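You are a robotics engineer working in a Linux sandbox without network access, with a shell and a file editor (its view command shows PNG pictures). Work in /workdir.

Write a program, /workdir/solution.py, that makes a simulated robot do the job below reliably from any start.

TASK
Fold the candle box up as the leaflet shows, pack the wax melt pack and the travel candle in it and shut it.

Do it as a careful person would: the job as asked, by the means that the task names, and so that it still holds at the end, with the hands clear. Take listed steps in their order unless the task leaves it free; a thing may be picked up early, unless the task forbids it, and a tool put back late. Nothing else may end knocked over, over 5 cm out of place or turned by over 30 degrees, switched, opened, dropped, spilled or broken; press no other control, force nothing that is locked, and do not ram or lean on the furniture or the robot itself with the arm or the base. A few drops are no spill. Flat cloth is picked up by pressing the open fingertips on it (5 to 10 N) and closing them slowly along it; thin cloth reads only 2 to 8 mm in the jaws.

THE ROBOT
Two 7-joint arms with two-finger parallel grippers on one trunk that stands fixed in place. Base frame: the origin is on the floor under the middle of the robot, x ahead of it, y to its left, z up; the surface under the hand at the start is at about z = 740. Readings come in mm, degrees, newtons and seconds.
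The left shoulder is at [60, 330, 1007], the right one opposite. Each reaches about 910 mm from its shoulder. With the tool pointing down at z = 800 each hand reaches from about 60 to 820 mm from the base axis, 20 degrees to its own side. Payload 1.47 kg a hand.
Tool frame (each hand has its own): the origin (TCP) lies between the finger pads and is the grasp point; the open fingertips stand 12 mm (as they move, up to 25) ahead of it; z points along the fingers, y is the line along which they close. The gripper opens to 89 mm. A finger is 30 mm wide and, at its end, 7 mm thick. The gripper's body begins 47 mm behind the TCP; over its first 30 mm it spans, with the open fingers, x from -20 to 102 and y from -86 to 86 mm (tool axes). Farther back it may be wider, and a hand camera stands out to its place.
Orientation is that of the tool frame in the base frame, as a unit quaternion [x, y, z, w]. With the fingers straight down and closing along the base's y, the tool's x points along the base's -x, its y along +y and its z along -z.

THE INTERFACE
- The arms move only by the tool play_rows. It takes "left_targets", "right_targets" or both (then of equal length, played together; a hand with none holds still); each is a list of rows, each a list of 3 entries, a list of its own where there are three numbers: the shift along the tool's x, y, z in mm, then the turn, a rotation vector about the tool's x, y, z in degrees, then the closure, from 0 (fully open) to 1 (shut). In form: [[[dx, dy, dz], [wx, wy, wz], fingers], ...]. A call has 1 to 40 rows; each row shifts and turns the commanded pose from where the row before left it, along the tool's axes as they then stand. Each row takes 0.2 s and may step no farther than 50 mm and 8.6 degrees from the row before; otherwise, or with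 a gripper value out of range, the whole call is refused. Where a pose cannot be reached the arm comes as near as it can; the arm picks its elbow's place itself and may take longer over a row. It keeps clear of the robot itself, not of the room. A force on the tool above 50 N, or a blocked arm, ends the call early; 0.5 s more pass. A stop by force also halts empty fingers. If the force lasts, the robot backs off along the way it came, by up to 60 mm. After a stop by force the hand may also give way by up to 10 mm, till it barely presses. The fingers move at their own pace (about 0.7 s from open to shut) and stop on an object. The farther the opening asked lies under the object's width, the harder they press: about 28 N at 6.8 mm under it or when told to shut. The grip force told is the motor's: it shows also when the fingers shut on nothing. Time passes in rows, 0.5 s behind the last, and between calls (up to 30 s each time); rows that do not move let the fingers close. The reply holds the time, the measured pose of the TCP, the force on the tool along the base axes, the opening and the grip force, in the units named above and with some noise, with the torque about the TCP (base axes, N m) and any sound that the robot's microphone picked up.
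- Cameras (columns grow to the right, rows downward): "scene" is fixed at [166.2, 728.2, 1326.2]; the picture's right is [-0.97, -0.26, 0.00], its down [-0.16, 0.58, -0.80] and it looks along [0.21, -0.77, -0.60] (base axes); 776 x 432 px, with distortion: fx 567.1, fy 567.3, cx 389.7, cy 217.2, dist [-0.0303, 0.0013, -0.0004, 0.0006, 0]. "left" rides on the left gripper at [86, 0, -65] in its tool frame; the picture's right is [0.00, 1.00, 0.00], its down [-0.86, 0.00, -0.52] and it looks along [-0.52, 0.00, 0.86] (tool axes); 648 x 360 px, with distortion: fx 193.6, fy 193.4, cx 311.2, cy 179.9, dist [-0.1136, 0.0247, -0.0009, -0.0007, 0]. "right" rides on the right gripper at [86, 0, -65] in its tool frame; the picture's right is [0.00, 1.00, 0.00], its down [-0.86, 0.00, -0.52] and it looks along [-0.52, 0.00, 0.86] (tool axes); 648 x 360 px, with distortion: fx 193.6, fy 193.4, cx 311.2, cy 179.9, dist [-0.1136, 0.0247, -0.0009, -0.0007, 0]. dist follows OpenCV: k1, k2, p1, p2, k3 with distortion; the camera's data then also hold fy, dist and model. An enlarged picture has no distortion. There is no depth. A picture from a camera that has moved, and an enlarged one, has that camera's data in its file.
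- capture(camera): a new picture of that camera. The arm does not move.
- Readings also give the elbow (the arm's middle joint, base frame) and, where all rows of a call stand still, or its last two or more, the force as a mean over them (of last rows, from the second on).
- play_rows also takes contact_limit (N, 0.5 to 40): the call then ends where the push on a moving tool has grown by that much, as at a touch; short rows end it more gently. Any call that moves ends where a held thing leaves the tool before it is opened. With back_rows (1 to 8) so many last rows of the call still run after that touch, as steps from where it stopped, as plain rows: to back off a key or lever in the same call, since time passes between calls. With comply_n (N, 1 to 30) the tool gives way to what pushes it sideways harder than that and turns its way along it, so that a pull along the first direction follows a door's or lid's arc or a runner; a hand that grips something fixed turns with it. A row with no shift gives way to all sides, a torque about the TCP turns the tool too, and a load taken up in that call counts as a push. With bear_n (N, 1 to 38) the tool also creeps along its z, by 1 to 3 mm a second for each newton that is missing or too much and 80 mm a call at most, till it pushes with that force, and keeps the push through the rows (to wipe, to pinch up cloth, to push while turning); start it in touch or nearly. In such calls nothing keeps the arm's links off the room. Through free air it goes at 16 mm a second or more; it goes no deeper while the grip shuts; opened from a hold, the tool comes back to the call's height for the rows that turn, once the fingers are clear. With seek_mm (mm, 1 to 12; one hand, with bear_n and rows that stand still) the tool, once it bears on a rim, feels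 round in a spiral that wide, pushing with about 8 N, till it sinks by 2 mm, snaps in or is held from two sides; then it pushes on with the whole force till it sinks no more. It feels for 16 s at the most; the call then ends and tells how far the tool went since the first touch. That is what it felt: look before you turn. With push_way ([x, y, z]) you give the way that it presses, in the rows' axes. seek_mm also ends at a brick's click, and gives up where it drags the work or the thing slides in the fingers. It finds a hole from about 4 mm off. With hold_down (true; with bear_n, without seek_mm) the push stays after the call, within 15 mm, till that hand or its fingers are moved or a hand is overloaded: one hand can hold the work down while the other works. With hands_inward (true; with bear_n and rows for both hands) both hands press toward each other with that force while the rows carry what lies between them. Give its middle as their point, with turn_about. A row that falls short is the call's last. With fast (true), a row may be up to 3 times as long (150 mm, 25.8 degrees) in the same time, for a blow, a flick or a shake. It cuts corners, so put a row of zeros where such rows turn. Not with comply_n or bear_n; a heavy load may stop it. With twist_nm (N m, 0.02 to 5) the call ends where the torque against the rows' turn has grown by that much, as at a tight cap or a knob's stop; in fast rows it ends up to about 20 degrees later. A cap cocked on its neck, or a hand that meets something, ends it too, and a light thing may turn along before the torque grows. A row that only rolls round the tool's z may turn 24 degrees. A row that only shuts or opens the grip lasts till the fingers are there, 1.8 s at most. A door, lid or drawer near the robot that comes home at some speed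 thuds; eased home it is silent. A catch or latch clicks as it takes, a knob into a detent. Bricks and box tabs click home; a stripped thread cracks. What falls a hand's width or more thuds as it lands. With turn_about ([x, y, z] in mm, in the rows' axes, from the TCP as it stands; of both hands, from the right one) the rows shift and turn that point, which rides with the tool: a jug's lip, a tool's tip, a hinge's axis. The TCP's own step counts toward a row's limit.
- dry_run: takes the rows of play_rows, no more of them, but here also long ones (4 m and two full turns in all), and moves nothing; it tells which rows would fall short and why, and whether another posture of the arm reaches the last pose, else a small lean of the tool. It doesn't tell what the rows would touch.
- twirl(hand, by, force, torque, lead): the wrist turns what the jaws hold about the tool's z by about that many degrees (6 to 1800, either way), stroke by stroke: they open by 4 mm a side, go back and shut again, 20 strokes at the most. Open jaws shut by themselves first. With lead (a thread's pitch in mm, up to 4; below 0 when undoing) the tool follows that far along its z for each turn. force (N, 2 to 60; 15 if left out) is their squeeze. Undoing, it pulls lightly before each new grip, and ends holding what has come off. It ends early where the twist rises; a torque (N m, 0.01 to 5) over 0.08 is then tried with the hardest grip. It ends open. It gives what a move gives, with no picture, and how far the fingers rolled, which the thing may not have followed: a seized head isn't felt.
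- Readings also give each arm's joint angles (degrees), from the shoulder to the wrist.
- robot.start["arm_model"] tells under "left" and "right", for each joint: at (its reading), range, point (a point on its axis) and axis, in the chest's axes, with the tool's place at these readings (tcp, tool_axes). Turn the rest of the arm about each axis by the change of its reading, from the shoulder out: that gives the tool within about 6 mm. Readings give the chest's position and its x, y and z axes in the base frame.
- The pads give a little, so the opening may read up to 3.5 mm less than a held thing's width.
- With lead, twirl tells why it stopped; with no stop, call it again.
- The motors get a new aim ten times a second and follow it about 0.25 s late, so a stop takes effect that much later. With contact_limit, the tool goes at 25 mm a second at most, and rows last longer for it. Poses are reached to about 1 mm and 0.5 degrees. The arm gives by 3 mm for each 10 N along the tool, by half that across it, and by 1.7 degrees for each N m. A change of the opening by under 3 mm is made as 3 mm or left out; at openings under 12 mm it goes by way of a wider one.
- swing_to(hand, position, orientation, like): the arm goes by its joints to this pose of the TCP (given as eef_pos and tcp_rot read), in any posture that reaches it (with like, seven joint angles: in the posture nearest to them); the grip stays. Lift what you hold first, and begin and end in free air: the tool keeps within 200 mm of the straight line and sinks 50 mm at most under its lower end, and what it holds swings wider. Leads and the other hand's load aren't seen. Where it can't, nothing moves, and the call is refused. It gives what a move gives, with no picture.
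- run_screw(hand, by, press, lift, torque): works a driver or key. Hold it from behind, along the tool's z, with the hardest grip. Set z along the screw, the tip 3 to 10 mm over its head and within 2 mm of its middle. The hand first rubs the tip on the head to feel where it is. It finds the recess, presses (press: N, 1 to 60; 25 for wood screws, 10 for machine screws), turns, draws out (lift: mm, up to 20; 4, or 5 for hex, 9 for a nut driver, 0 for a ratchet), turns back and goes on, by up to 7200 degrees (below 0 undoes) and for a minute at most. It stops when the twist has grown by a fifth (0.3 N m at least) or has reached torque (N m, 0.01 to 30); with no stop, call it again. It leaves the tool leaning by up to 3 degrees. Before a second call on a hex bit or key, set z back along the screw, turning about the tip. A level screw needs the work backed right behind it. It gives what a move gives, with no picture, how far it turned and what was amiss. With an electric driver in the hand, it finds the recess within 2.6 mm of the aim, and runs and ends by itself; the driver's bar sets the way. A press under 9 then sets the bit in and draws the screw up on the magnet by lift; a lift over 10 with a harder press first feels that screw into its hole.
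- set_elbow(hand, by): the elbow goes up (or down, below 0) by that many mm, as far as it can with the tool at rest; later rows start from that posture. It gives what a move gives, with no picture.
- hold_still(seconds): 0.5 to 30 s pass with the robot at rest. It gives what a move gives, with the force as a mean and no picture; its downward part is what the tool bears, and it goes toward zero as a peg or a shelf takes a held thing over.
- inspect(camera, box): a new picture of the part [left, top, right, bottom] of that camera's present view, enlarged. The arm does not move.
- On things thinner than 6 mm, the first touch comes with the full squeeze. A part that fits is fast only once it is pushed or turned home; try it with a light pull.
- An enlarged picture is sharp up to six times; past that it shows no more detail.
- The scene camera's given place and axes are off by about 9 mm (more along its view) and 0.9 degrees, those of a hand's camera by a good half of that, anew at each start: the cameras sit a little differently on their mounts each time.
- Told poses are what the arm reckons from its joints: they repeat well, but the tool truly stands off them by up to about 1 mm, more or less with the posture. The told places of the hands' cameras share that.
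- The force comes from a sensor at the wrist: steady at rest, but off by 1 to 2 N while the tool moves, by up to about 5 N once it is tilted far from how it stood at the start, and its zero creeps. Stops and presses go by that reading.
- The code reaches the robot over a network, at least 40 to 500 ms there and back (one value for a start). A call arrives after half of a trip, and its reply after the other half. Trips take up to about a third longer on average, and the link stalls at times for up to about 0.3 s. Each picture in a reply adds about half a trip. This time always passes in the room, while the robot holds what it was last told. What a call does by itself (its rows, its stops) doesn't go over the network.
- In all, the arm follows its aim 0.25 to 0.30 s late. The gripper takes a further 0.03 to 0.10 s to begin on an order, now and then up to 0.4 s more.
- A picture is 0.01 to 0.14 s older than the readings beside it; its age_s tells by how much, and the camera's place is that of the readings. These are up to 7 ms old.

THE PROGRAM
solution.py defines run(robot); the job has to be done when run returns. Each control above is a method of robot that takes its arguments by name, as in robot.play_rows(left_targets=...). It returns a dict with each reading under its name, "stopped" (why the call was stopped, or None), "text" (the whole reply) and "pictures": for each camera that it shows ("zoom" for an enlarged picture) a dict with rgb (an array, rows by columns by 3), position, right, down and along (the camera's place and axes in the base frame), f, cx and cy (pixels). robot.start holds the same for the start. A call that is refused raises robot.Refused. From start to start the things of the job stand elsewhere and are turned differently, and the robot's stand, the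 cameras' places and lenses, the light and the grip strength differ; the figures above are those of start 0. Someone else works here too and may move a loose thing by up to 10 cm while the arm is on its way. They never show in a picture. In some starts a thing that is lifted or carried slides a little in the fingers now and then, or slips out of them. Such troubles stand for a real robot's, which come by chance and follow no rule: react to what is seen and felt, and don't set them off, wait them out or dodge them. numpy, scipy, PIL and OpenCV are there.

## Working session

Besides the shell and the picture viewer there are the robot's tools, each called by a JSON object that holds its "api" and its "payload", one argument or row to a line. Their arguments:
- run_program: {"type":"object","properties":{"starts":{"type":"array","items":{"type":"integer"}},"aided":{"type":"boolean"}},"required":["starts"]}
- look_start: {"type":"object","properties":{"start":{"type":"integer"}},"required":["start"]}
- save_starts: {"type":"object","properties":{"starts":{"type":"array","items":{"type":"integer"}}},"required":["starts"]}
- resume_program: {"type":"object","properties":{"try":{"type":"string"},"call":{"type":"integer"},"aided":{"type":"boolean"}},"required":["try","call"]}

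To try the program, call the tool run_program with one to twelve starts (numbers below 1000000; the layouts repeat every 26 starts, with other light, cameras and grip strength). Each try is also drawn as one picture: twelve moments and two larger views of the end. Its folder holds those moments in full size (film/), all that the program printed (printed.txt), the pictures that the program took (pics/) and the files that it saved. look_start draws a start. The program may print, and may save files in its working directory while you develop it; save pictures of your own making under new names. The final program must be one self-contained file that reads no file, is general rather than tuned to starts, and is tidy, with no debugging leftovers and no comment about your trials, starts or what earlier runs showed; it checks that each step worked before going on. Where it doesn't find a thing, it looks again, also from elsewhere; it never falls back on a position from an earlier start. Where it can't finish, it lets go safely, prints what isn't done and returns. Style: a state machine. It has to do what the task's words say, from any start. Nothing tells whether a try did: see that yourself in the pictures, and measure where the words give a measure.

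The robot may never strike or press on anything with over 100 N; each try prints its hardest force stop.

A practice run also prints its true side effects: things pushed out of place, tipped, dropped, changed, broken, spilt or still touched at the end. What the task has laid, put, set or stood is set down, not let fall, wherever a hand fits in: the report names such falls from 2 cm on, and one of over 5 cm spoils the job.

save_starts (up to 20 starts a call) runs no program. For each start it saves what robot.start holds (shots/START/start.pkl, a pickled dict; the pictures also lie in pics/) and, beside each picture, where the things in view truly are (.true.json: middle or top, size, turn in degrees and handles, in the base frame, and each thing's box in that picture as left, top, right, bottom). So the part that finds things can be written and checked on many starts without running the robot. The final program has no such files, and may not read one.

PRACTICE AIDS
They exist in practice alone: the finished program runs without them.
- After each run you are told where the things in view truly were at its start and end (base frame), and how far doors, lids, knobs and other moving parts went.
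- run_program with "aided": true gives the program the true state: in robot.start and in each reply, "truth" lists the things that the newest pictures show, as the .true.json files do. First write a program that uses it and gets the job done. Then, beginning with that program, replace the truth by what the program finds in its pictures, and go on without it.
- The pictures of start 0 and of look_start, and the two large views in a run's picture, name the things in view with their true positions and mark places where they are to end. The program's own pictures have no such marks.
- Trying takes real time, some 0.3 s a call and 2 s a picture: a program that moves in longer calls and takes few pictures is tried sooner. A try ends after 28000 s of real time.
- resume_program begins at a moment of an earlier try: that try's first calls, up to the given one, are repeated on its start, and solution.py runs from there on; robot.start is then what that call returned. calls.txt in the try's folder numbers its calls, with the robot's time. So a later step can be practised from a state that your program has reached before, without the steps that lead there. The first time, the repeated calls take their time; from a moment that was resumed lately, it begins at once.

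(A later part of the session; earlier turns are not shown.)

```bash
cd /workdir
grep -h '^end' runs/065_*/log.txt | cut -c1-24 | tr '\n' ' '; echo; grep -H 'WALL\|leant\|->' runs/065_*/log.txt | cut -c1-220 | head -20; for n in 28 30 51; do echo "--- $n"; sed -n '/== free_blank/,/== fold_far_side/p' runs/065_start$n/log.txt | cut -c1-190 | head -75; done
```

```text
end real5761 16:16:03 ed end real2601 15:23:19 ed end real3683 15:41:25 ed end real2823 15:26:30 ed end real1492 15:04:34 ed end real1526 15:04:51 ed end real4357 15:52:41 ed end real1479 15:04:22 ed end real1426 15:03:12 ed end real1624 15:06:45 ed end real1571 15:05:35 ed end real2634 15:23:39 ed 
runs/065_start31/log.txt:#75 t138 L1213 FK WALL+20 [-57 30 108 145 -50 45 146]
runs/065_start31/log.txt:#79 t148 L1223 K WALL+41 [-63 38 122 139 -44 60 143]
runs/065_start31/log.txt:#80 t153 L1223 Kswing WALL+16 [-90 24 143 141 -24 50 -52]
runs/065_start31/log.txt:#238 t489 L1576 K K[0.9 -0.2 1.5]@[-166 274 98] box[0 -3 0 0 0] WALL+34 [-32 36 53 103 -33 58 -78]
runs/065_start31/log.txt:#240 t490 L1576 K K[0.7 -0.2 1.5]@[-166 273 53] box[0 -3 0 0 0] WALL+38 [-31 40 50 104 -38 54 -76]
runs/065_start31/log.txt:#242 t492 L1576 K K[0.9 -0.3 1.5]@[-166 273 49] box[0 -3 0 0 0] WALL+38 [-30 41 50 104 -38 54 -76]
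runs/065_start31/log.txt:#243 t494 L1577 K box[0 -3 0 0 0] WALL+39 [-28 44 47 105 -41 50 -74]
runs/065_start31/log.txt:#244 t496 L1579 K w49.5 box[0 -3 0 0 0] WALL+39 [-28 44 47 105 -41 50 -74]
runs/065_start31/log.txt:#245 t497 L1580 K K[0.7 -0.2 2.3]@[-165 273 56] w49.5 t pack[606 -214 800] box[0 -3 0 0 0] WALL+37 [-31 39 50 104 -37 55 -77]
runs/065_start32/log.txt:#1 t6 L1093 K WALL+25 [52 -5 -40 122 -3 62 10]
runs/065_start35/log.txt:#1 t6 L1093 K WALL+47 [-102 11 126 125 -10 62 24]
runs/065_start35/log.txt:#5 t16 L1093 K WALL+18 [-106 8 136 135 -7 51 125]
runs/065_start41/log.txt:#161 t327 L1303 K WALL+24 [45 -38 -16 156 -22 50 -46]
--- 28
== free_blank #49 t95 real486 [381.6 251.2 740 ]
#50 t99 L1189 K box[0 0 2 0 1] 
#51 t101 L1189 Kswing box[0 0 2 0 1] 
#52 t102 L1189 K -shirt[378 329 764] box[0 0 2 0 1] 
#53 t105 L1189 F box[0 0 2 0 1] 
#54 t108 L1189 Fswing box[0 0 2 0 1] 
#55 t109 L1189 F box[0 0 2 0 1] 
 loc9 0.71 [1.4 -0.1 -0.2] 
#58 t111 L1191 F box[-1 0 2 1 1] 
#59 t112 L1192 F w2.9 LS=81 box[1 1 2 1 1] 
#60 t114 L1193 K w2.9 box[1 1 2 1 1] 
#61 t116 L1194 K w2.9 K[-0.3 -0.1 -3 ]@[-41 215 13] LS=83 FL=4 RW=-2 LID=1 BW=-1 box[0 0 4 1 2] stopped in row 10 (left hand): the force on the tool changed by as much as was asked; the comm
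#62 t125 L1196 K F[-3.2 1.9 0.1]@[73 9 14] w3.2 K[3.1 -0.4 -6.1]@[-43 215 14] w7.6 box[2 1 1 2 1] 
#63 t127 L1200 K w3.2 w4.4 LS=81 FL=2 BW=1 box[1 1 2 1 1] 
#64 t128 L1205 F F[1.5 -2.8 0.3]@[76 0 15] w2.9 K[-1.5 2.5 0.5]@[-45 225 22] w4.0 box[6 -9 2 1 1] 
#65 t130 L1205 F w2.9 w4.0 box[12 -21 1 1 1] 
#66 t131 L1205 F w2.9 w4.0 box[17 -31 2 1 1] 
#67 t132 L1205 F F[1.2 -3.1 0.4]@[94 -31 15] w3.2 K[-1.3 3.1 0.7]@[-45 225 22] w4.0 box[22 -40 2 1 1] 
#68 t134 L1205 F F[3.3 -7.8 0 ]@[98 -38 16] w3.2 K[-3.6 7.3 1.2]@[-43 223 22] w4.0 box[26 -46 3 2 2] 
#69 t135 L1205 F F[4.2 -9.3 -0.1]@[99 -41 17] w3.2 K[-4.3 8.9 0.9]@[-43 223 21] w4.0 LS=80 box[28 -48 4 2 2] 
#70 t136 L1205 F F[5.1 -10.9 0.1]@[101 -45 18] w3.2 K[-4.8 10.6 1 ]@[-42 222 21] w4.0 box[30 -52 4 2 2] 
#71 t137 L1205 F F[5.8 -13.3 -0.3]@[103 -48 18] w3.2 K[-5.8 12.7 0.9]@[-41 221 22] w4.0 rq[57 2 -9 154 -15 15 134] box[31 -55 5 2 2] 
#72 t138 L1205 F F[7 -15.1 -0.3]@[104 -51 20] w3.2 K[-6.9 14.4 0.9]@[-40 220 22] w4.0 rq[57 1 -10 155 -15 14 134] -shirt[375 325 762] box[32 -57 6 3 3] 
#73 t139 L1205 F F[6.5 -13.1 -0.1]@[107 -57 19] w3.2 K[-6.3 12.3 1.1]@[-41 221 21] w4.0 rq[57 0 -10 156 -15 14 134] FL=-0 box[36 -65 5 2 2] 
#74 t140 L1205 F F[7.6 -15.2 -0.2]@[109 -60 20] w3.2 K[-7.3 14.2 1.1]@[-40 220 21] w4.0 rq[57 0 -10 157 -16 14 134] box[37 -68 5 2 3] 
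#75 t141 L1205 F F[8.2 -17 0 ]@[110 -64 20] w3.2 K[-8.3 16.5 1.4]@[-39 219 21] w4.0 rq[56 -1 -10 158 -16 13 134] LS=78 box[39 -70 6 2 3] 
#76 t142 L1205 F F[9.2 -19.3 -0.4]@[111 -67 21] w3.2 K[-9.5 18.6 1.3]@[-38 218 21] w4.0 rq[56 -2 -11 159 -16 13 134] LID=-1 -shirt[374 321 762] box[39 -73 7 2 3] 
#77 t144 L1205 F F[10.4 -21.7 -0.5]@[113 -70 21] w3.2 K[-10.7 20.9 1.3]@[-37 217 21] w4.0 rq[56 -2 -11 160 -17 12 133] box[41 -76 7 2 3] 
#78 t144 L1205 F F[11.8 -23.6 -0.3]@[114 -73 23] w3.2 K[-11.8 23.2 1.3]@[-36 215 21] w4.0 rq[56 -3 -11 160 -17 12 133] LS=76 box[42 -79 8 3 4] 
#79 t146 L1205 F F[13.1 -26.3 -0.6]@[115 -76 23] w3.2 K[-13.2 25.7 1.2]@[-35 214 21] w4.0 rq[55 -4 -11 161 -18 12 133] BW=-1 box[44 -81 8 3 4] 
#80 t147 L1205 F F[14.4 -28.2 -1.2]@[116 -80 24] w3.2 K[-14.5 28.2 1.1]@[-34 213 21] w4.0 rq[55 -4 -12 162 -18 12 133] BW=-3 FW=3 -shirt[373 317 762] box[44 -83 9 3 5] 
#81 t148 L1205 F F[15.6 -30.6 -1 ]@[118 -83 25] w3.2 K[-15.8 30.1 1 ]@[-34 212 21] w4.0 rq[54 -5 -12 162 -19 11 133] FL=-2 WT=2 box[45 -86 10 3 6] 
#82 t150 L1208 F F[4.3 -7.1 -2.6]@[109 -61 19] w3.2 K[-4.8 8.7 0.9]@[-42 222 21] w4.0 LS=80 BW=-1 -shirt[375 321 761] box[37 -67 5 2 4] 
#83 t151 L1211 K F[8 -15.6 -2.3]@[65 20 21] w2.9 K[-8.5 15.7 2.9]@[-87 307 40] w4.0 BW=1 box[-7 14 8 2 5] 
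#84 t154 L1212 KF rq[56 0 -9 156 -16 13 135] LS=75 FL=-0 LID=1 box[-13 42 2 2 1] right hand out of reach, approached as far as the arm can: row 1 (row 1: the arm can't take that pose from th
#85 t155 L1213 KF box[-13 42 2 2 1] 
FAILED the cloth did not come off the blank
#86 t157 L1039 K box[-13 42 2 2 1] 
#87 t158 L1040 K box[-13 42 2 2 1] 
#88 t159 L1041 K box[-13 42 2 2 1] 
#89 t161 L1039 F box[-13 42 2 2 1] 
#90 t162 L1040 F box[-13 42 2 2 1] 
#91 t163 L1041 F box[-13 42 2 2 1] 
== free_blank #91 t163 real2064 [381.6 251.2 740 ]
#92 t166 L1189 K box[-13 42 2 2 1] 
#93 t167 L1189 F box[-13 42 2 2 1] 
#94 t168 L1189 Fswing box[-13 42 2 2 1] 
#95 t170 L1189 F box[-13 42 2 2 1] 
 loc10 0.77 [2 -0.1 -0.2] 
#98 t172 L1191 F box[-2 0 2 1 1] 
#99 t173 L1192 F w2.9 LS=81 FW=1 box[1 0 2 1 1] 
#100 t174 L1193 K w2.9 box[1 0 2 1 1] 
#101 t177 L1194 K w2.9 K[-0.8 0.2 -3.9]@[-83 290 18] -shirt[374 323 756] box[1 0 2 1 1] stopped in row 9 (left hand): the force on the tool changed by as much as was asked; the commanded pos
#102 t185 L1196 K w2.9 K[-0.3 0.4 -4.3]@[-81 291 18] w8.4 box[1 0 2 1 1] 
#103 t186 L1200 K w2.9 w8.0 -shirt[374 331 760] box[1 0 2 1 1] 
#104 t188 L1205 F w2.9 w8.0 box[5 -11 2 1 1] 
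#105 t189 L1205 F w2.9 w8.0 box[13 -21 2 1 1] 
#106 t190 L1205 F F[0.8 -1.8 0.3]@[88 -20 15] w3.2 K[-1 1.8 0.2]@[-85 301 27] w8.0 box[17 -30 2 1 1] 
#107 t192 L1205 F F[1.1 -3.1 0.4]@[94 -30 15] w3.2 K[-1.5 2.5 0.1]@[-85 301 27] w7.6 -shirt[373 326 758] box[23 -40 2 1 1] 
#108 t193 L1205 F w2.9 w7.2 -shirt[374 320 759] box[29 -53 2 1 1] 
#109 t195 L1205 F w2.9 w7.2 rq[35 -4 10 162 -14 14 131] box[34 -63 2 1 1] 
#110 t196 L1205 F w2.9 w7.2 rq[35 -6 9 165 -13 14 129] -shirt[375 312 758] box[41 -73 2 1 1] 
#111 t198 L1205 F F[0.9 -1.2 -0.3]@[117 -73 15] w2.9 w7.2 rq[35 -8 8 167 -12 14 127] -shirt[375 308 758] box[46 -83 2 1 1] 
#112 t199 L1205 F F[0.8 -1.6 0.2]@[123 -83 15] w2.9 K[-1.2 1.1 0.3]@[-85 301 27] w7.2 rq[35 -10 7 168 -11 13 125] box[52 -93 2 1 1] 
#113 t201 L1205 F F[1 -1.4 0.1]@[128 -94 15] w2.9 w7.2 rq[35 -12 6 170 -10 13 123] -shirt[376 300 757] box[58 -104 2 1 1] 
#114 t202 L1205 F F[1.1 -2.2 0.1]@[133 -103 14] w3.2 K[-1.3 1.5 0.3]@[-85 301 27] w7.2 rq[34 -13 5 172 -10 13 121] -shirt[375 296 757] box[63 -113 2 1 1] 
#115 t204 L1211 K F[1.8 -3.2 -0.8]@[69 13 15] w3.2 K[-2.2 3.1 1.3]@[-155 429 47] w7.2 -shirt[376 299 761] box[-2 3 2 1 1] 
#116 t206 L1212 KF rq[35 -13 5 172 -10 13 121] LS=75 -shirt[379 313 759] box[0 126 2 -3 1] 
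#117 t207 L1213 KF box[0 126 2 -3 1] 
== crease_far_side #117 t207 real3075 [381.6 251.2 740 ]
#118 t210 L1223 F box[0 126 2 -3 1] 
#119 t212 L1223 Fswing box[0 126 2 -3 1] 
#120 t214 L1223 F box[0 126 2 -3 1] 
#121 t216 L1223 K box[0 126 2 -3 1] 
#122 t220 L1223 Kswing box[0 126 2 -3 1] 
--- 30
== free_blank #48 t92 real411 [460 358 740]
#49 t98 L1189 K box[1 -2 0 0 0] 
#50 t100 L1189 F box[1 -2 0 0 0] 
#51 t104 L1189 Fswing box[1 -2 0 0 0] 
#52 t105 L1189 F box[1 -2 0 0 0] 
 loc9 0.83 [-0.6 -0.3 -0.5] 
#55 t107 L1191 F 
#56 t109 L1192 F w2.8 LS=81 box[1 -2 1 0 0] 
#57 t111 L1193 K w2.8 box[1 -2 1 0 0] 
#58 t114 L1194 K w2.8 K[-0.1 0.1 -2.8]@[47 234 9] -shirt[438 434 764] box[1 -2 1 0 0] stopped in row 10 (left hand): the force on the tool changed by as much as was asked; the commanded pose
#59 t122 L1196 K w3.1 K[-2.1 -0.7 -5.6]@[51 234 9] w6.6 -shirt[443 433 763] box[0 -3 1 -1 0] 
#60 t124 L1200 K F[0.3 -2.8 -0.6]@[72 11 15] w3.1 K[-0.8 3.1 0.2]@[49 245 18] w5.2 -shirt[443 438 764] 
#61 t125 L1205 F F[1.1 -7.1 -0.4]@[73 3 17] w3.1 K[-1 7.1 0.2]@[49 243 17] w5.2 box[2 -8 2 0 1] 
#62 t127 L1205 F F[0.9 -9.5 -0.3]@[74 0 18] w3.1 K[-1.6 9.5 -0.2]@[50 241 17] w5.2 box[2 -11 3 0 1] 
#63 t128 L1205 F F[1 -11.2 -0.7]@[75 -4 19] w3.1 K[-1.6 10.7 0 ]@[50 240 17] w5.2 LID=0 box[4 -15 3 0 2] 
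#64 t129 L1205 F F[1.8 -13.5 -0.5]@[76 -7 19] w3.1 K[-1.6 12.9 0 ]@[50 239 17] w5.2 LS=79 box[4 -18 4 0 2] 
#65 t130 L1205 F F[1.6 -15.1 -0.7]@[76 -11 20] w3.1 K[-1.6 14.8 -0.1]@[50 238 17] w5.2 BW=-0 box[5 -20 4 0 2] 
#66 t131 L1205 F F[2.1 -17.2 -0.4]@[77 -14 21] w3.1 K[-2.1 16.5 0 ]@[51 236 17] w4.9 box[6 -24 5 0 2] 
#67 t132 L1205 F F[2 -19.4 -0.7]@[78 -17 21] w3.1 K[-2.2 18.7 0.3]@[51 235 17] w4.9 -shirt[443 434 764] box[6 -27 5 0 3] 
#68 t133 L1205 F F[2.8 -21.2 -0.5]@[78 -21 22] w3.1 K[-3.1 20.5 -0.4]@[52 234 16] w4.9 BW=-3 box[6 -30 7 0 4] 
#69 t134 L1205 F F[2.7 -22.9 -1.2]@[78 -25 22] w3.1 K[-3.1 21.9 -0.3]@[51 233 16] w4.9 FL=-2 box[6 -33 7 0 5] 
#70 t136 L1205 F F[2.7 -24.5 -2 ]@[79 -29 23] w3.1 K[-3.2 23.5 -0.3]@[52 232 16] w4.9 LID=-2 WT=2 box[7 -35 8 1 5] 
#71 t137 L1205 F F[3 -24.7 -2.1]@[79 -33 23] w3.1 K[-3.4 24 -0.3]@[52 231 16] w4.9 BW=-4 box[7 -36 9 1 5] 
#72 t138 L1205 F F[3.3 -22.8 -1.6]@[80 -40 22] w3.1 K[-3.3 22.5 -0.2]@[52 233 16] w4.9 FL=-3 box[8 -39 8 0 5] 
#73 t139 L1205 F F[3.5 -24.5 -2.1]@[80 -43 23] w3.1 K[-3.5 24 -0.2]@[52 232 16] w4.9 box[9 -42 9 0 6] 
#74 t140 L1205 F F[3.8 -24.8 -1.4]@[80 -49 23] w3.1 K[-3.8 24.7 -0.4]@[52 231 16] w4.9 box[9 -42 9 0 6] 
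#75 t141 L1205 F F[4.2 -24.7 -1.9]@[81 -54 23] w3.1 K[-3.9 24.8 -0.2]@[52 231 16] w4.9 box[9 -42 9 0 6] 
#76 t142 L1205 F F[4.3 -24.9 -2 ]@[81 -58 23] w3.1 K[-4 24.7 -0.2]@[52 231 16] w4.9 box[10 -42 9 0 6] 
#77 t144 L1205 F F[3.8 -22.8 -1 ]@[82 -65 22] w3.1 K[-3.8 23 -0.2]@[52 233 16] w4.9 box[10 -41 8 0 5] 
#78 t145 L1205 F F[2.9 -24.9 -2 ]@[82 -69 22] w3.1 K[-3.9 23.9 -0.2]@[52 232 16] w4.9 box[11 -42 9 0 6] 
#79 t146 L1205 F F[4.1 -24.8 -1.7]@[82 -74 22] w3.1 K[-4 24.6 -0.1]@[52 231 16] w4.9 box[11 -43 9 0 6] 
#80 t147 L1205 F F[4.3 -25.4 -0.9]@[83 -79 22] w3.1 K[-4.1 24.7 -0.4]@[52 231 16] w4.9 box[11 -43 9 0 6] 
#81 t148 L1205 F F[3.5 -22.8 -1.4]@[84 -86 21] w3.1 K[-3.5 22.2 -0.3]@[52 233 16] w4.9 box[13 -42 8 0 5] 
#82 t149 L1205 F F[3.1 -24.9 -1 ]@[85 -89 22] w3.1 K[-3.4 24.2 -0.3]@[52 232 16] w4.9 box[12 -44 9 0 6] 
#83 t150 L1205 F F[3.8 -25 -1.5]@[85 -93 21] w3.1 K[-3.8 24.4 -0.2]@[52 231 16] w4.9 box[13 -44 9 0 6] 
#84 t152 L1205 F F[3.9 -28.4 0 ]@[86 -96 22] w3.1 K[-4.1 27.5 -0.5]@[53 230 16] w4.9 box[14 -47 10 0 6] 
#85 t154 L1208 F F[0.5 -3 -7.7]@[81 -74 18] w2.8 K[-0.6 6.2 0.4]@[49 243 18] w4.9 BW=-0 box[10 -26 4 0 3] 
#86 t156 L1211 K F[1.5 -12.6 -5.8]@[72 20 20] w3.1 K[-1.7 13.4 1.9]@[40 339 35] w4.9 LID=-0 BW=2 -shirt[443 441 767] box[0 69 7 0 4] 
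#87 t159 L1212 KF FL=1 LS=73 box[-3 89 2 0 1] 
#88 t160 L1213 KF box[-3 89 2 0 1] 
FAILED the cloth did not come off the blank
#89 t162 L1039 K box[-3 89 2 0 1] 
#90 t163 L1040 K box[-3 89 2 0 1] 
#91 t164 L1041 K box[-3 89 2 0 1] 
#92 t166 L1039 F box[-3 89 2 0 1] 
#93 t168 L1040 F box[-3 89 2 0 1] 
#94 t169 L1041 F box[-3 89 2 0 1] 
== free_blank #94 t169 real2262 [460 358 740]
#95 t171 L1189 K box[-3 89 2 0 1] 
#96 t173 L1189 F box[-3 89 2 0 1] 
 loc10 0.84 [-0.8 0.1 -0.3] 
#99 t176 L1191 F box[1 0 2 0 1] 
#100 t177 L1192 F w2.8 LS=81 
#101 t179 L1193 K w2.8 -shirt[444 445 763] 
#102 t181 L1194 K w2.8 K[0.2 -0 -3.6]@[39 323 16] -shirt[443 445 757] stopped in row 10 (left hand): the force on the tool changed by as much as was asked; the commanded pose now lies on the
#103 t184 L1196 K w2.8 K[-1.7 -0.3 -5.1]@[40 322 16] w13.3 -shirt[447 445 758] 
#104 t186 L1200 K w2.8 w12.9 -shirt[450 454 760] 
#105 t188 L1205 F w2.8 w12.9 box[1 -13 2 0 1] 
#106 t189 L1205 F w2.8 K[-0.3 1.8 -0.1]@[38 332 25] w12.9 box[2 -25 2 0 1] 
#107 t191 L1205 F F[0.1 -2.9 -0.5]@[76 -25 17] w2.8 K[-0.4 3.1 0 ]@[38 332 25] w12.9 box[5 -36 2 0 1] 
#108 t192 L1205 F F[0.4 -5.3 -0.9]@[77 -35 18] w2.8 K[-0.5 5.1 -0.2]@[38 332 25] w12.9 box[6 -46 3 0 1] 
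#109 t193 L1205 F F[0.7 -6.1 -0.8]@[78 -39 18] w2.8 K[-0.8 6.1 0 ]@[38 331 24] w12.9 -shirt[449 450 759] box[7 -50 3 1 1] 
#110 t195 L1205 F F[0.4 -7.1 -0.9]@[78 -43 19] w2.8 K[-0.6 6.7 -0.1]@[38 330 24] w12.9 box[6 -54 3 1 2] 
#111 t196 L1205 F F[0.7 -8.6 -0.8]@[79 -47 19] w2.8 K[-0.9 7.7 -0.2]@[38 329 24] w12.9 FL=-1 box[7 -57 3 1 2] 
#112 t197 L1205 F F[0.7 -9.9 -0.7]@[80 -51 19] w2.8 K[-1.1 9.2 -0.1]@[39 328 24] w12.9 box[8 -61 4 1 2] 
#113 t198 L1205 F F[1 -11.1 -0.9]@[80 -55 19] w2.8 K[-1.2 10.4 0 ]@[39 328 23] w12.9 box[9 -65 4 1 2] 
#114 t199 L1205 F F[1 -12.6 -0.9]@[80 -58 20] w2.8 K[-1.4 11.7 0 ]@[39 326 23] w12.2 -shirt[448 446 758] box[8 -68 4 1 2] 
#115 t200 L1205 F F[1.6 -14.4 -0.7]@[81 -63 21] w2.8 K[-1.4 13.5 -0.2]@[39 325 23] w12.2 LS=80 box[9 -73 5 1 2] 
#116 t201 L1205 F F[1.6 -16.1 -0.7]@[82 -67 21] w2.8 K[-1.6 14.7 -0.2]@[39 324 23] w12.2 BW=0 FL=-3 box[10 -76 5 1 3] 
#117 t203 L1205 F F[2.1 -17.4 -1 ]@[82 -70 22] w2.8 K[-1.6 16.4 -0.5]@[39 323 23] w12.2 box[11 -80 6 1 3] 
#118 t204 L1205 F F[1.9 -18.9 -0.8]@[82 -74 22] w2.8 K[-1.7 18 -0.4]@[40 322 22] w12.2 -shirt[447 442 758] box[10 -83 7 1 4] 
#119 t205 L1205 F F[2 -20.3 -0.9]@[83 -78 22] w2.8 K[-2.4 19.1 -0.6]@[40 321 22] w12.2 BW=-2 box[11 -86 7 1 4] 
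#120 t206 L1205 F F[2.6 -21.5 -1.2]@[84 -82 23] w2.8 K[-2.2 20.3 -0.5]@[40 320 22] w12.2 box[12 -89 8 1 5] 
#121 t207 L1205 F F[2 -22.7 -1.7]@[84 -86 24] w3.1 K[-2.6 21.4 -0.8]@[40 319 22] w11.9 LID=-2 box[12 -93 8 1 5] 
#122 t208 L1205 F F[3.2 -23.9 -3 ]@[84 -91 24] w2.8 K[-2.4 22.2 -1 ]@[40 319 22] w11.9 BW=-4 -shirt[446 438 757] box[12 -98 9 2 6] 
--- 51
== free_blank #52 t119 real658 [380 254.3 740 ]
#53 t124 L1189 K box[-1 -1 3 0 1] 
#54 t126 L1189 Kswing -shirt[375 321 762] box[-1 -1 3 0 1] 
#55 t128 L1189 K box[-1 -1 3 0 1] 
#56 t134 L1189 F box[-1 -1 3 0 1] 
 loc10 0.71 [1.6 0.3 -0.2] 
#59 t138 L1191 F box[-1 -1 3 0 1] 
#60 t140 L1192 F w3.2 LS=80 box[1 0 2 0 1] 
#61 t141 L1193 K w2.8 box[1 0 2 0 1] 
#62 t144 L1194 K w2.8 K[-1.6 -0.7 -3.6]@[-77 204 13] LS=83 RW=2 FL=5 LID=-1 BW=-1 box[1 -1 6 0 3] stopped in row 10 (left hand): the force on the tool changed by as much as was asked; the co
#63 t148 L1196 K F[3.5 -2.3 -1 ]@[70 11 17] w3.2 K[-5.6 0.7 -10.4]@[-75 203 14] w8.8 LS=79 RW=-2 FL=2 BW=1 box[-1 -2 3 -1 2] 
#64 t150 L1200 K F[9.1 -9.8 -0.9]@[67 16 19] w3.2 K[-9.6 10.9 -0.9]@[-79 209 19] w8.0 LS=78 FL=0 -shirt[377 325 761] box[-4 5 5 -1 2] 
#65 t151 L1205 F F[12 -13.7 -1 ]@[67 15 21] w3.6 K[-11.7 13.1 -1 ]@[-78 209 19] w8.0 box[-4 4 7 -1 3] 
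#66 t152 L1205 F F[14.8 -17.5 -1.1]@[69 13 23] w4.0 K[-13.9 16.8 -1.9]@[-77 208 19] w8.0 LS=75 BW=-1 box[-3 2 7 -1 4] 
#67 t154 L1205 F F[16.9 -18.9 -0.8]@[70 10 24] w4.0 K[-15.7 18 -2.3]@[-76 207 19] w8.0 BW=-3 box[-2 1 8 -1 5] 
#68 t155 L1205 F F[11.3 -12 -1.1]@[77 1 21] w4.0 K[-11 11.2 0 ]@[-77 210 19] w7.2 LS=78 box[5 -9 6 -2 4] 
#69 t156 L1205 F F[13.5 -13.6 -1.2]@[78 -2 22] w4.0 K[-12.7 13.6 0.1]@[-77 209 18] w7.2 box[7 -10 7 -2 4] 
#70 t158 L1205 F F[5.9 -6.2 -1.1]@[86 -11 19] w3.2 K[-5.7 6.2 0.7]@[-80 212 19] w6.4 BW=1 box[15 -18 5 -1 3] 
#71 t159 L1205 F F[7.6 -8.5 -1.9]@[89 -13 20] w3.2 K[-7.5 8.2 1.2]@[-80 211 19] w6.4 box[17 -21 6 -1 4] 
#72 t161 L1205 F F[9 -10.3 -1.2]@[91 -16 21] w3.2 K[-8.9 10.1 1.3]@[-79 211 19] w6.4 -shirt[375 321 760] box[18 -24 6 -1 4] 
#73 t162 L1205 F F[10.2 -12 -1.7]@[92 -19 21] w3.6 K[-10.1 11.9 1.4]@[-78 210 18] w6.4 box[21 -28 7 -1 4] 
#74 t164 L1205 F F[12 -14.7 -1.8]@[94 -22 23] w3.6 K[-11.7 14.3 1.5]@[-77 209 18] w6.4 box[23 -30 8 -1 4] 
#75 t165 L1205 F F[13.6 -16.7 -2.1]@[96 -24 23] w4.0 K[-13.3 16.6 1.5]@[-76 208 18] w6.8 rq[17 1 34 154 -23 15 143] BW=-0 box[24 -33 9 -1 5] 
#76 t166 L1205 F F[15.2 -18.4 -2.1]@[98 -27 25] w4.4 K[-14.5 18.1 1.2]@[-76 208 18] w6.8 rq[17 0 35 155 -22 14 142] BW=-2 WT=2 box[25 -34 10 -1 6] 
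#77 t168 L1205 F F[15.9 -19.3 -2.5]@[100 -31 26] w4.8 K[-15.3 19.4 1.3]@[-75 207 18] w7.2 rq[17 -1 35 156 -20 14 140] LS=76 IW=2 box[28 -35 11 -2 7] 
#78 t169 L1205 F F[16.4 -19.2 -3.7]@[103 -35 26] w4.8 K[-15.5 19.7 1.3]@[-75 207 18] w7.2 rq[17 -2 35 157 -19 14 139] box[30 -35 11 -2 7] 
#79 t171 L1205 F F[16.4 -19.6 -3.7]@[105 -39 27] w5.6 K[-15.7 19.9 1.2]@[-75 207 18] w7.2 rq[17 -3 34 158 -17 13 137] LS=74 box[32 -34 11 -3 7] 
#80 t172 L1205 F F[17 -20.6 -3.3]@[108 -42 27] w6.4 K[-16.2 20.2 1.3]@[-75 207 18] w7.2 rq[17 -4 34 159 -14 13 136] -shirt[372 317 760] box[33 -35 12 -3 7] 
#81 t173 L1205 F F[17 -20.4 -3.2]@[111 -46 27] w7.2 K[-16.4 20.7 1.3]@[-75 207 17] w7.2 rq[18 -4 34 160 -13 12 134] LS=70 box[34 -34 12 -3 7] 
#82 t175 L1205 F F[16.1 -19.1 -3.3]@[115 -50 26] w9.2 K[-15.8 19.6 1.3]@[-75 207 17] w7.2 rq[18 -5 33 162 -11 12 132] LS=64 box[35 -34 11 -3 7] 
#83 t176 L1205 F F[14.4 -18.8 -3.4]@[119 -55 26] w10.4 K[-15.1 18.8 1.5]@[-76 207 18] w7.2 rq[19 -6 33 162 -8 12 130] LS=58 LFE=2 box[34 -33 10 -4 6] 
#84 t178 L1205 F w6.0 rq[20 -7 32 164 -7 14 128] LFE=-0 BW=0 -shirt[375 326 761] box[19 -4 12 -5 8] stopped in row 2 (right hand): the held thing left the tool; the commanded pose is now the
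#85 t179 L1205 F w6.0 rq[19 -6 32 164 -8 13 128] box[19 -4 11 -4 6] 
#86 t181 L1205 F w6.0 rq[21 -8 30 166 -4 12 124] box[19 -4 10 -4 5] 
#87 t183 L1205 F w6.0 rq[23 -10 28 168 -1 12 121] box[19 -4 10 -5 5] 
#88 t185 L1205 F w6.0 rq[25 -12 26 171 2 12 118] box[19 -4 10 -5 5] 
#89 t187 L1211 K w6.0 -shirt[377 332 765] box[-67 119 19 -7 10] 
#90 t189 L1212 KF rq[25 -12 26 171 2 12 118] LID=1 -shirt[375 329 761] box[-60 117 6 -5 3] 
#91 t191 L1213 KF box[-60 117 5 -5 3] 
== crease_far_side #91 t191 real2556 [380 254.3 740 ]
#92 t194 L1223 F box[-60 117 5 -5 3] 
#93 t196 L1223 Fswing box[-60 117 5 -5 3] 
#94 t198 L1223 F box[-60 117 5 -5 3] 
#95 t200 L1223 K box[-60 117 5 -5 3] 
#96 t204 L1223 Kswing box[-60 117 5 -5 3] 
#97 t208 L1223 K box[-60 117 5 -5 3] 
#100 t212 L1224 K box[-60 117 5 -5 3] 
#101 t213 L1224 F box[-60 117 5 -5 3] 
#104 t217 L1224 K box[-60 117 5 -5 3] 
#105 t218 L1224 F box[-60 117 5 -5 3] 
#108 t221 L1224 K box[-60 117 5 -5 3] 
#109 t223 L1224 F box[-60 117 5 -5 3] 
 loc13 0.55
FAILED the box was not to be made out
#110 t224 L1041 K box[-60 117 5 -5 3] 
#111 t226 L1041 F box[-60 117 5 -5 3] 
== crease_far_side #111 t226 real2605 [380 254.3 740 ]
#112 t228 L1223 F box[-60 117 5 -5 3] 
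#113 t230 L1223 K box[-60 117 5 -5 3] 
#116 t233 L1224 K box[-60 117 5 -5 3] 
#117 t235 L1224 F box[-60 117 5 -5 3] 
#120 t238 L1224 K box[-60 117 5 -5 3] 
#121 t239 L1224 F box[-60 117 5 -5 3] 
#124 t243 L1224 K box[-60 117 5 -5 3] 
#125 t244 L1224 F box[-60 117 5 -5 3] 
 loc16 0.52
FAILED the box was not to be made out
#126 t246 L1041 K box[-60 117 5 -5 3] 
#127 t247 L1041 F box[-60 117 5 -5 3] 
end real2634 15:23:39 edge 248.0 (np.float64(-312.0), np.float64(240.0)) {'LS': 58, 'RS': 1, 'BW': 0, 'FW': 1, 'LW': 2, 'LID': 1, 'LBE': -2, 'RW': -2, 'FL': 0, 'WT': 2, 'IW': 2, 'LFE': 0}
```

```bash
cd /workdir && wc src/*
```

```text
     6     38    277 src/build.sh
   147   1394  11394 src/dev_tail.py
    88    368   6064 src/fake.py
   472   2561  22144 src/p1_base.py
   402   2460  19799 src/p2_vision.py
   892   5150  45218 src/p3_job.py
  2007  11971 104896 total
```

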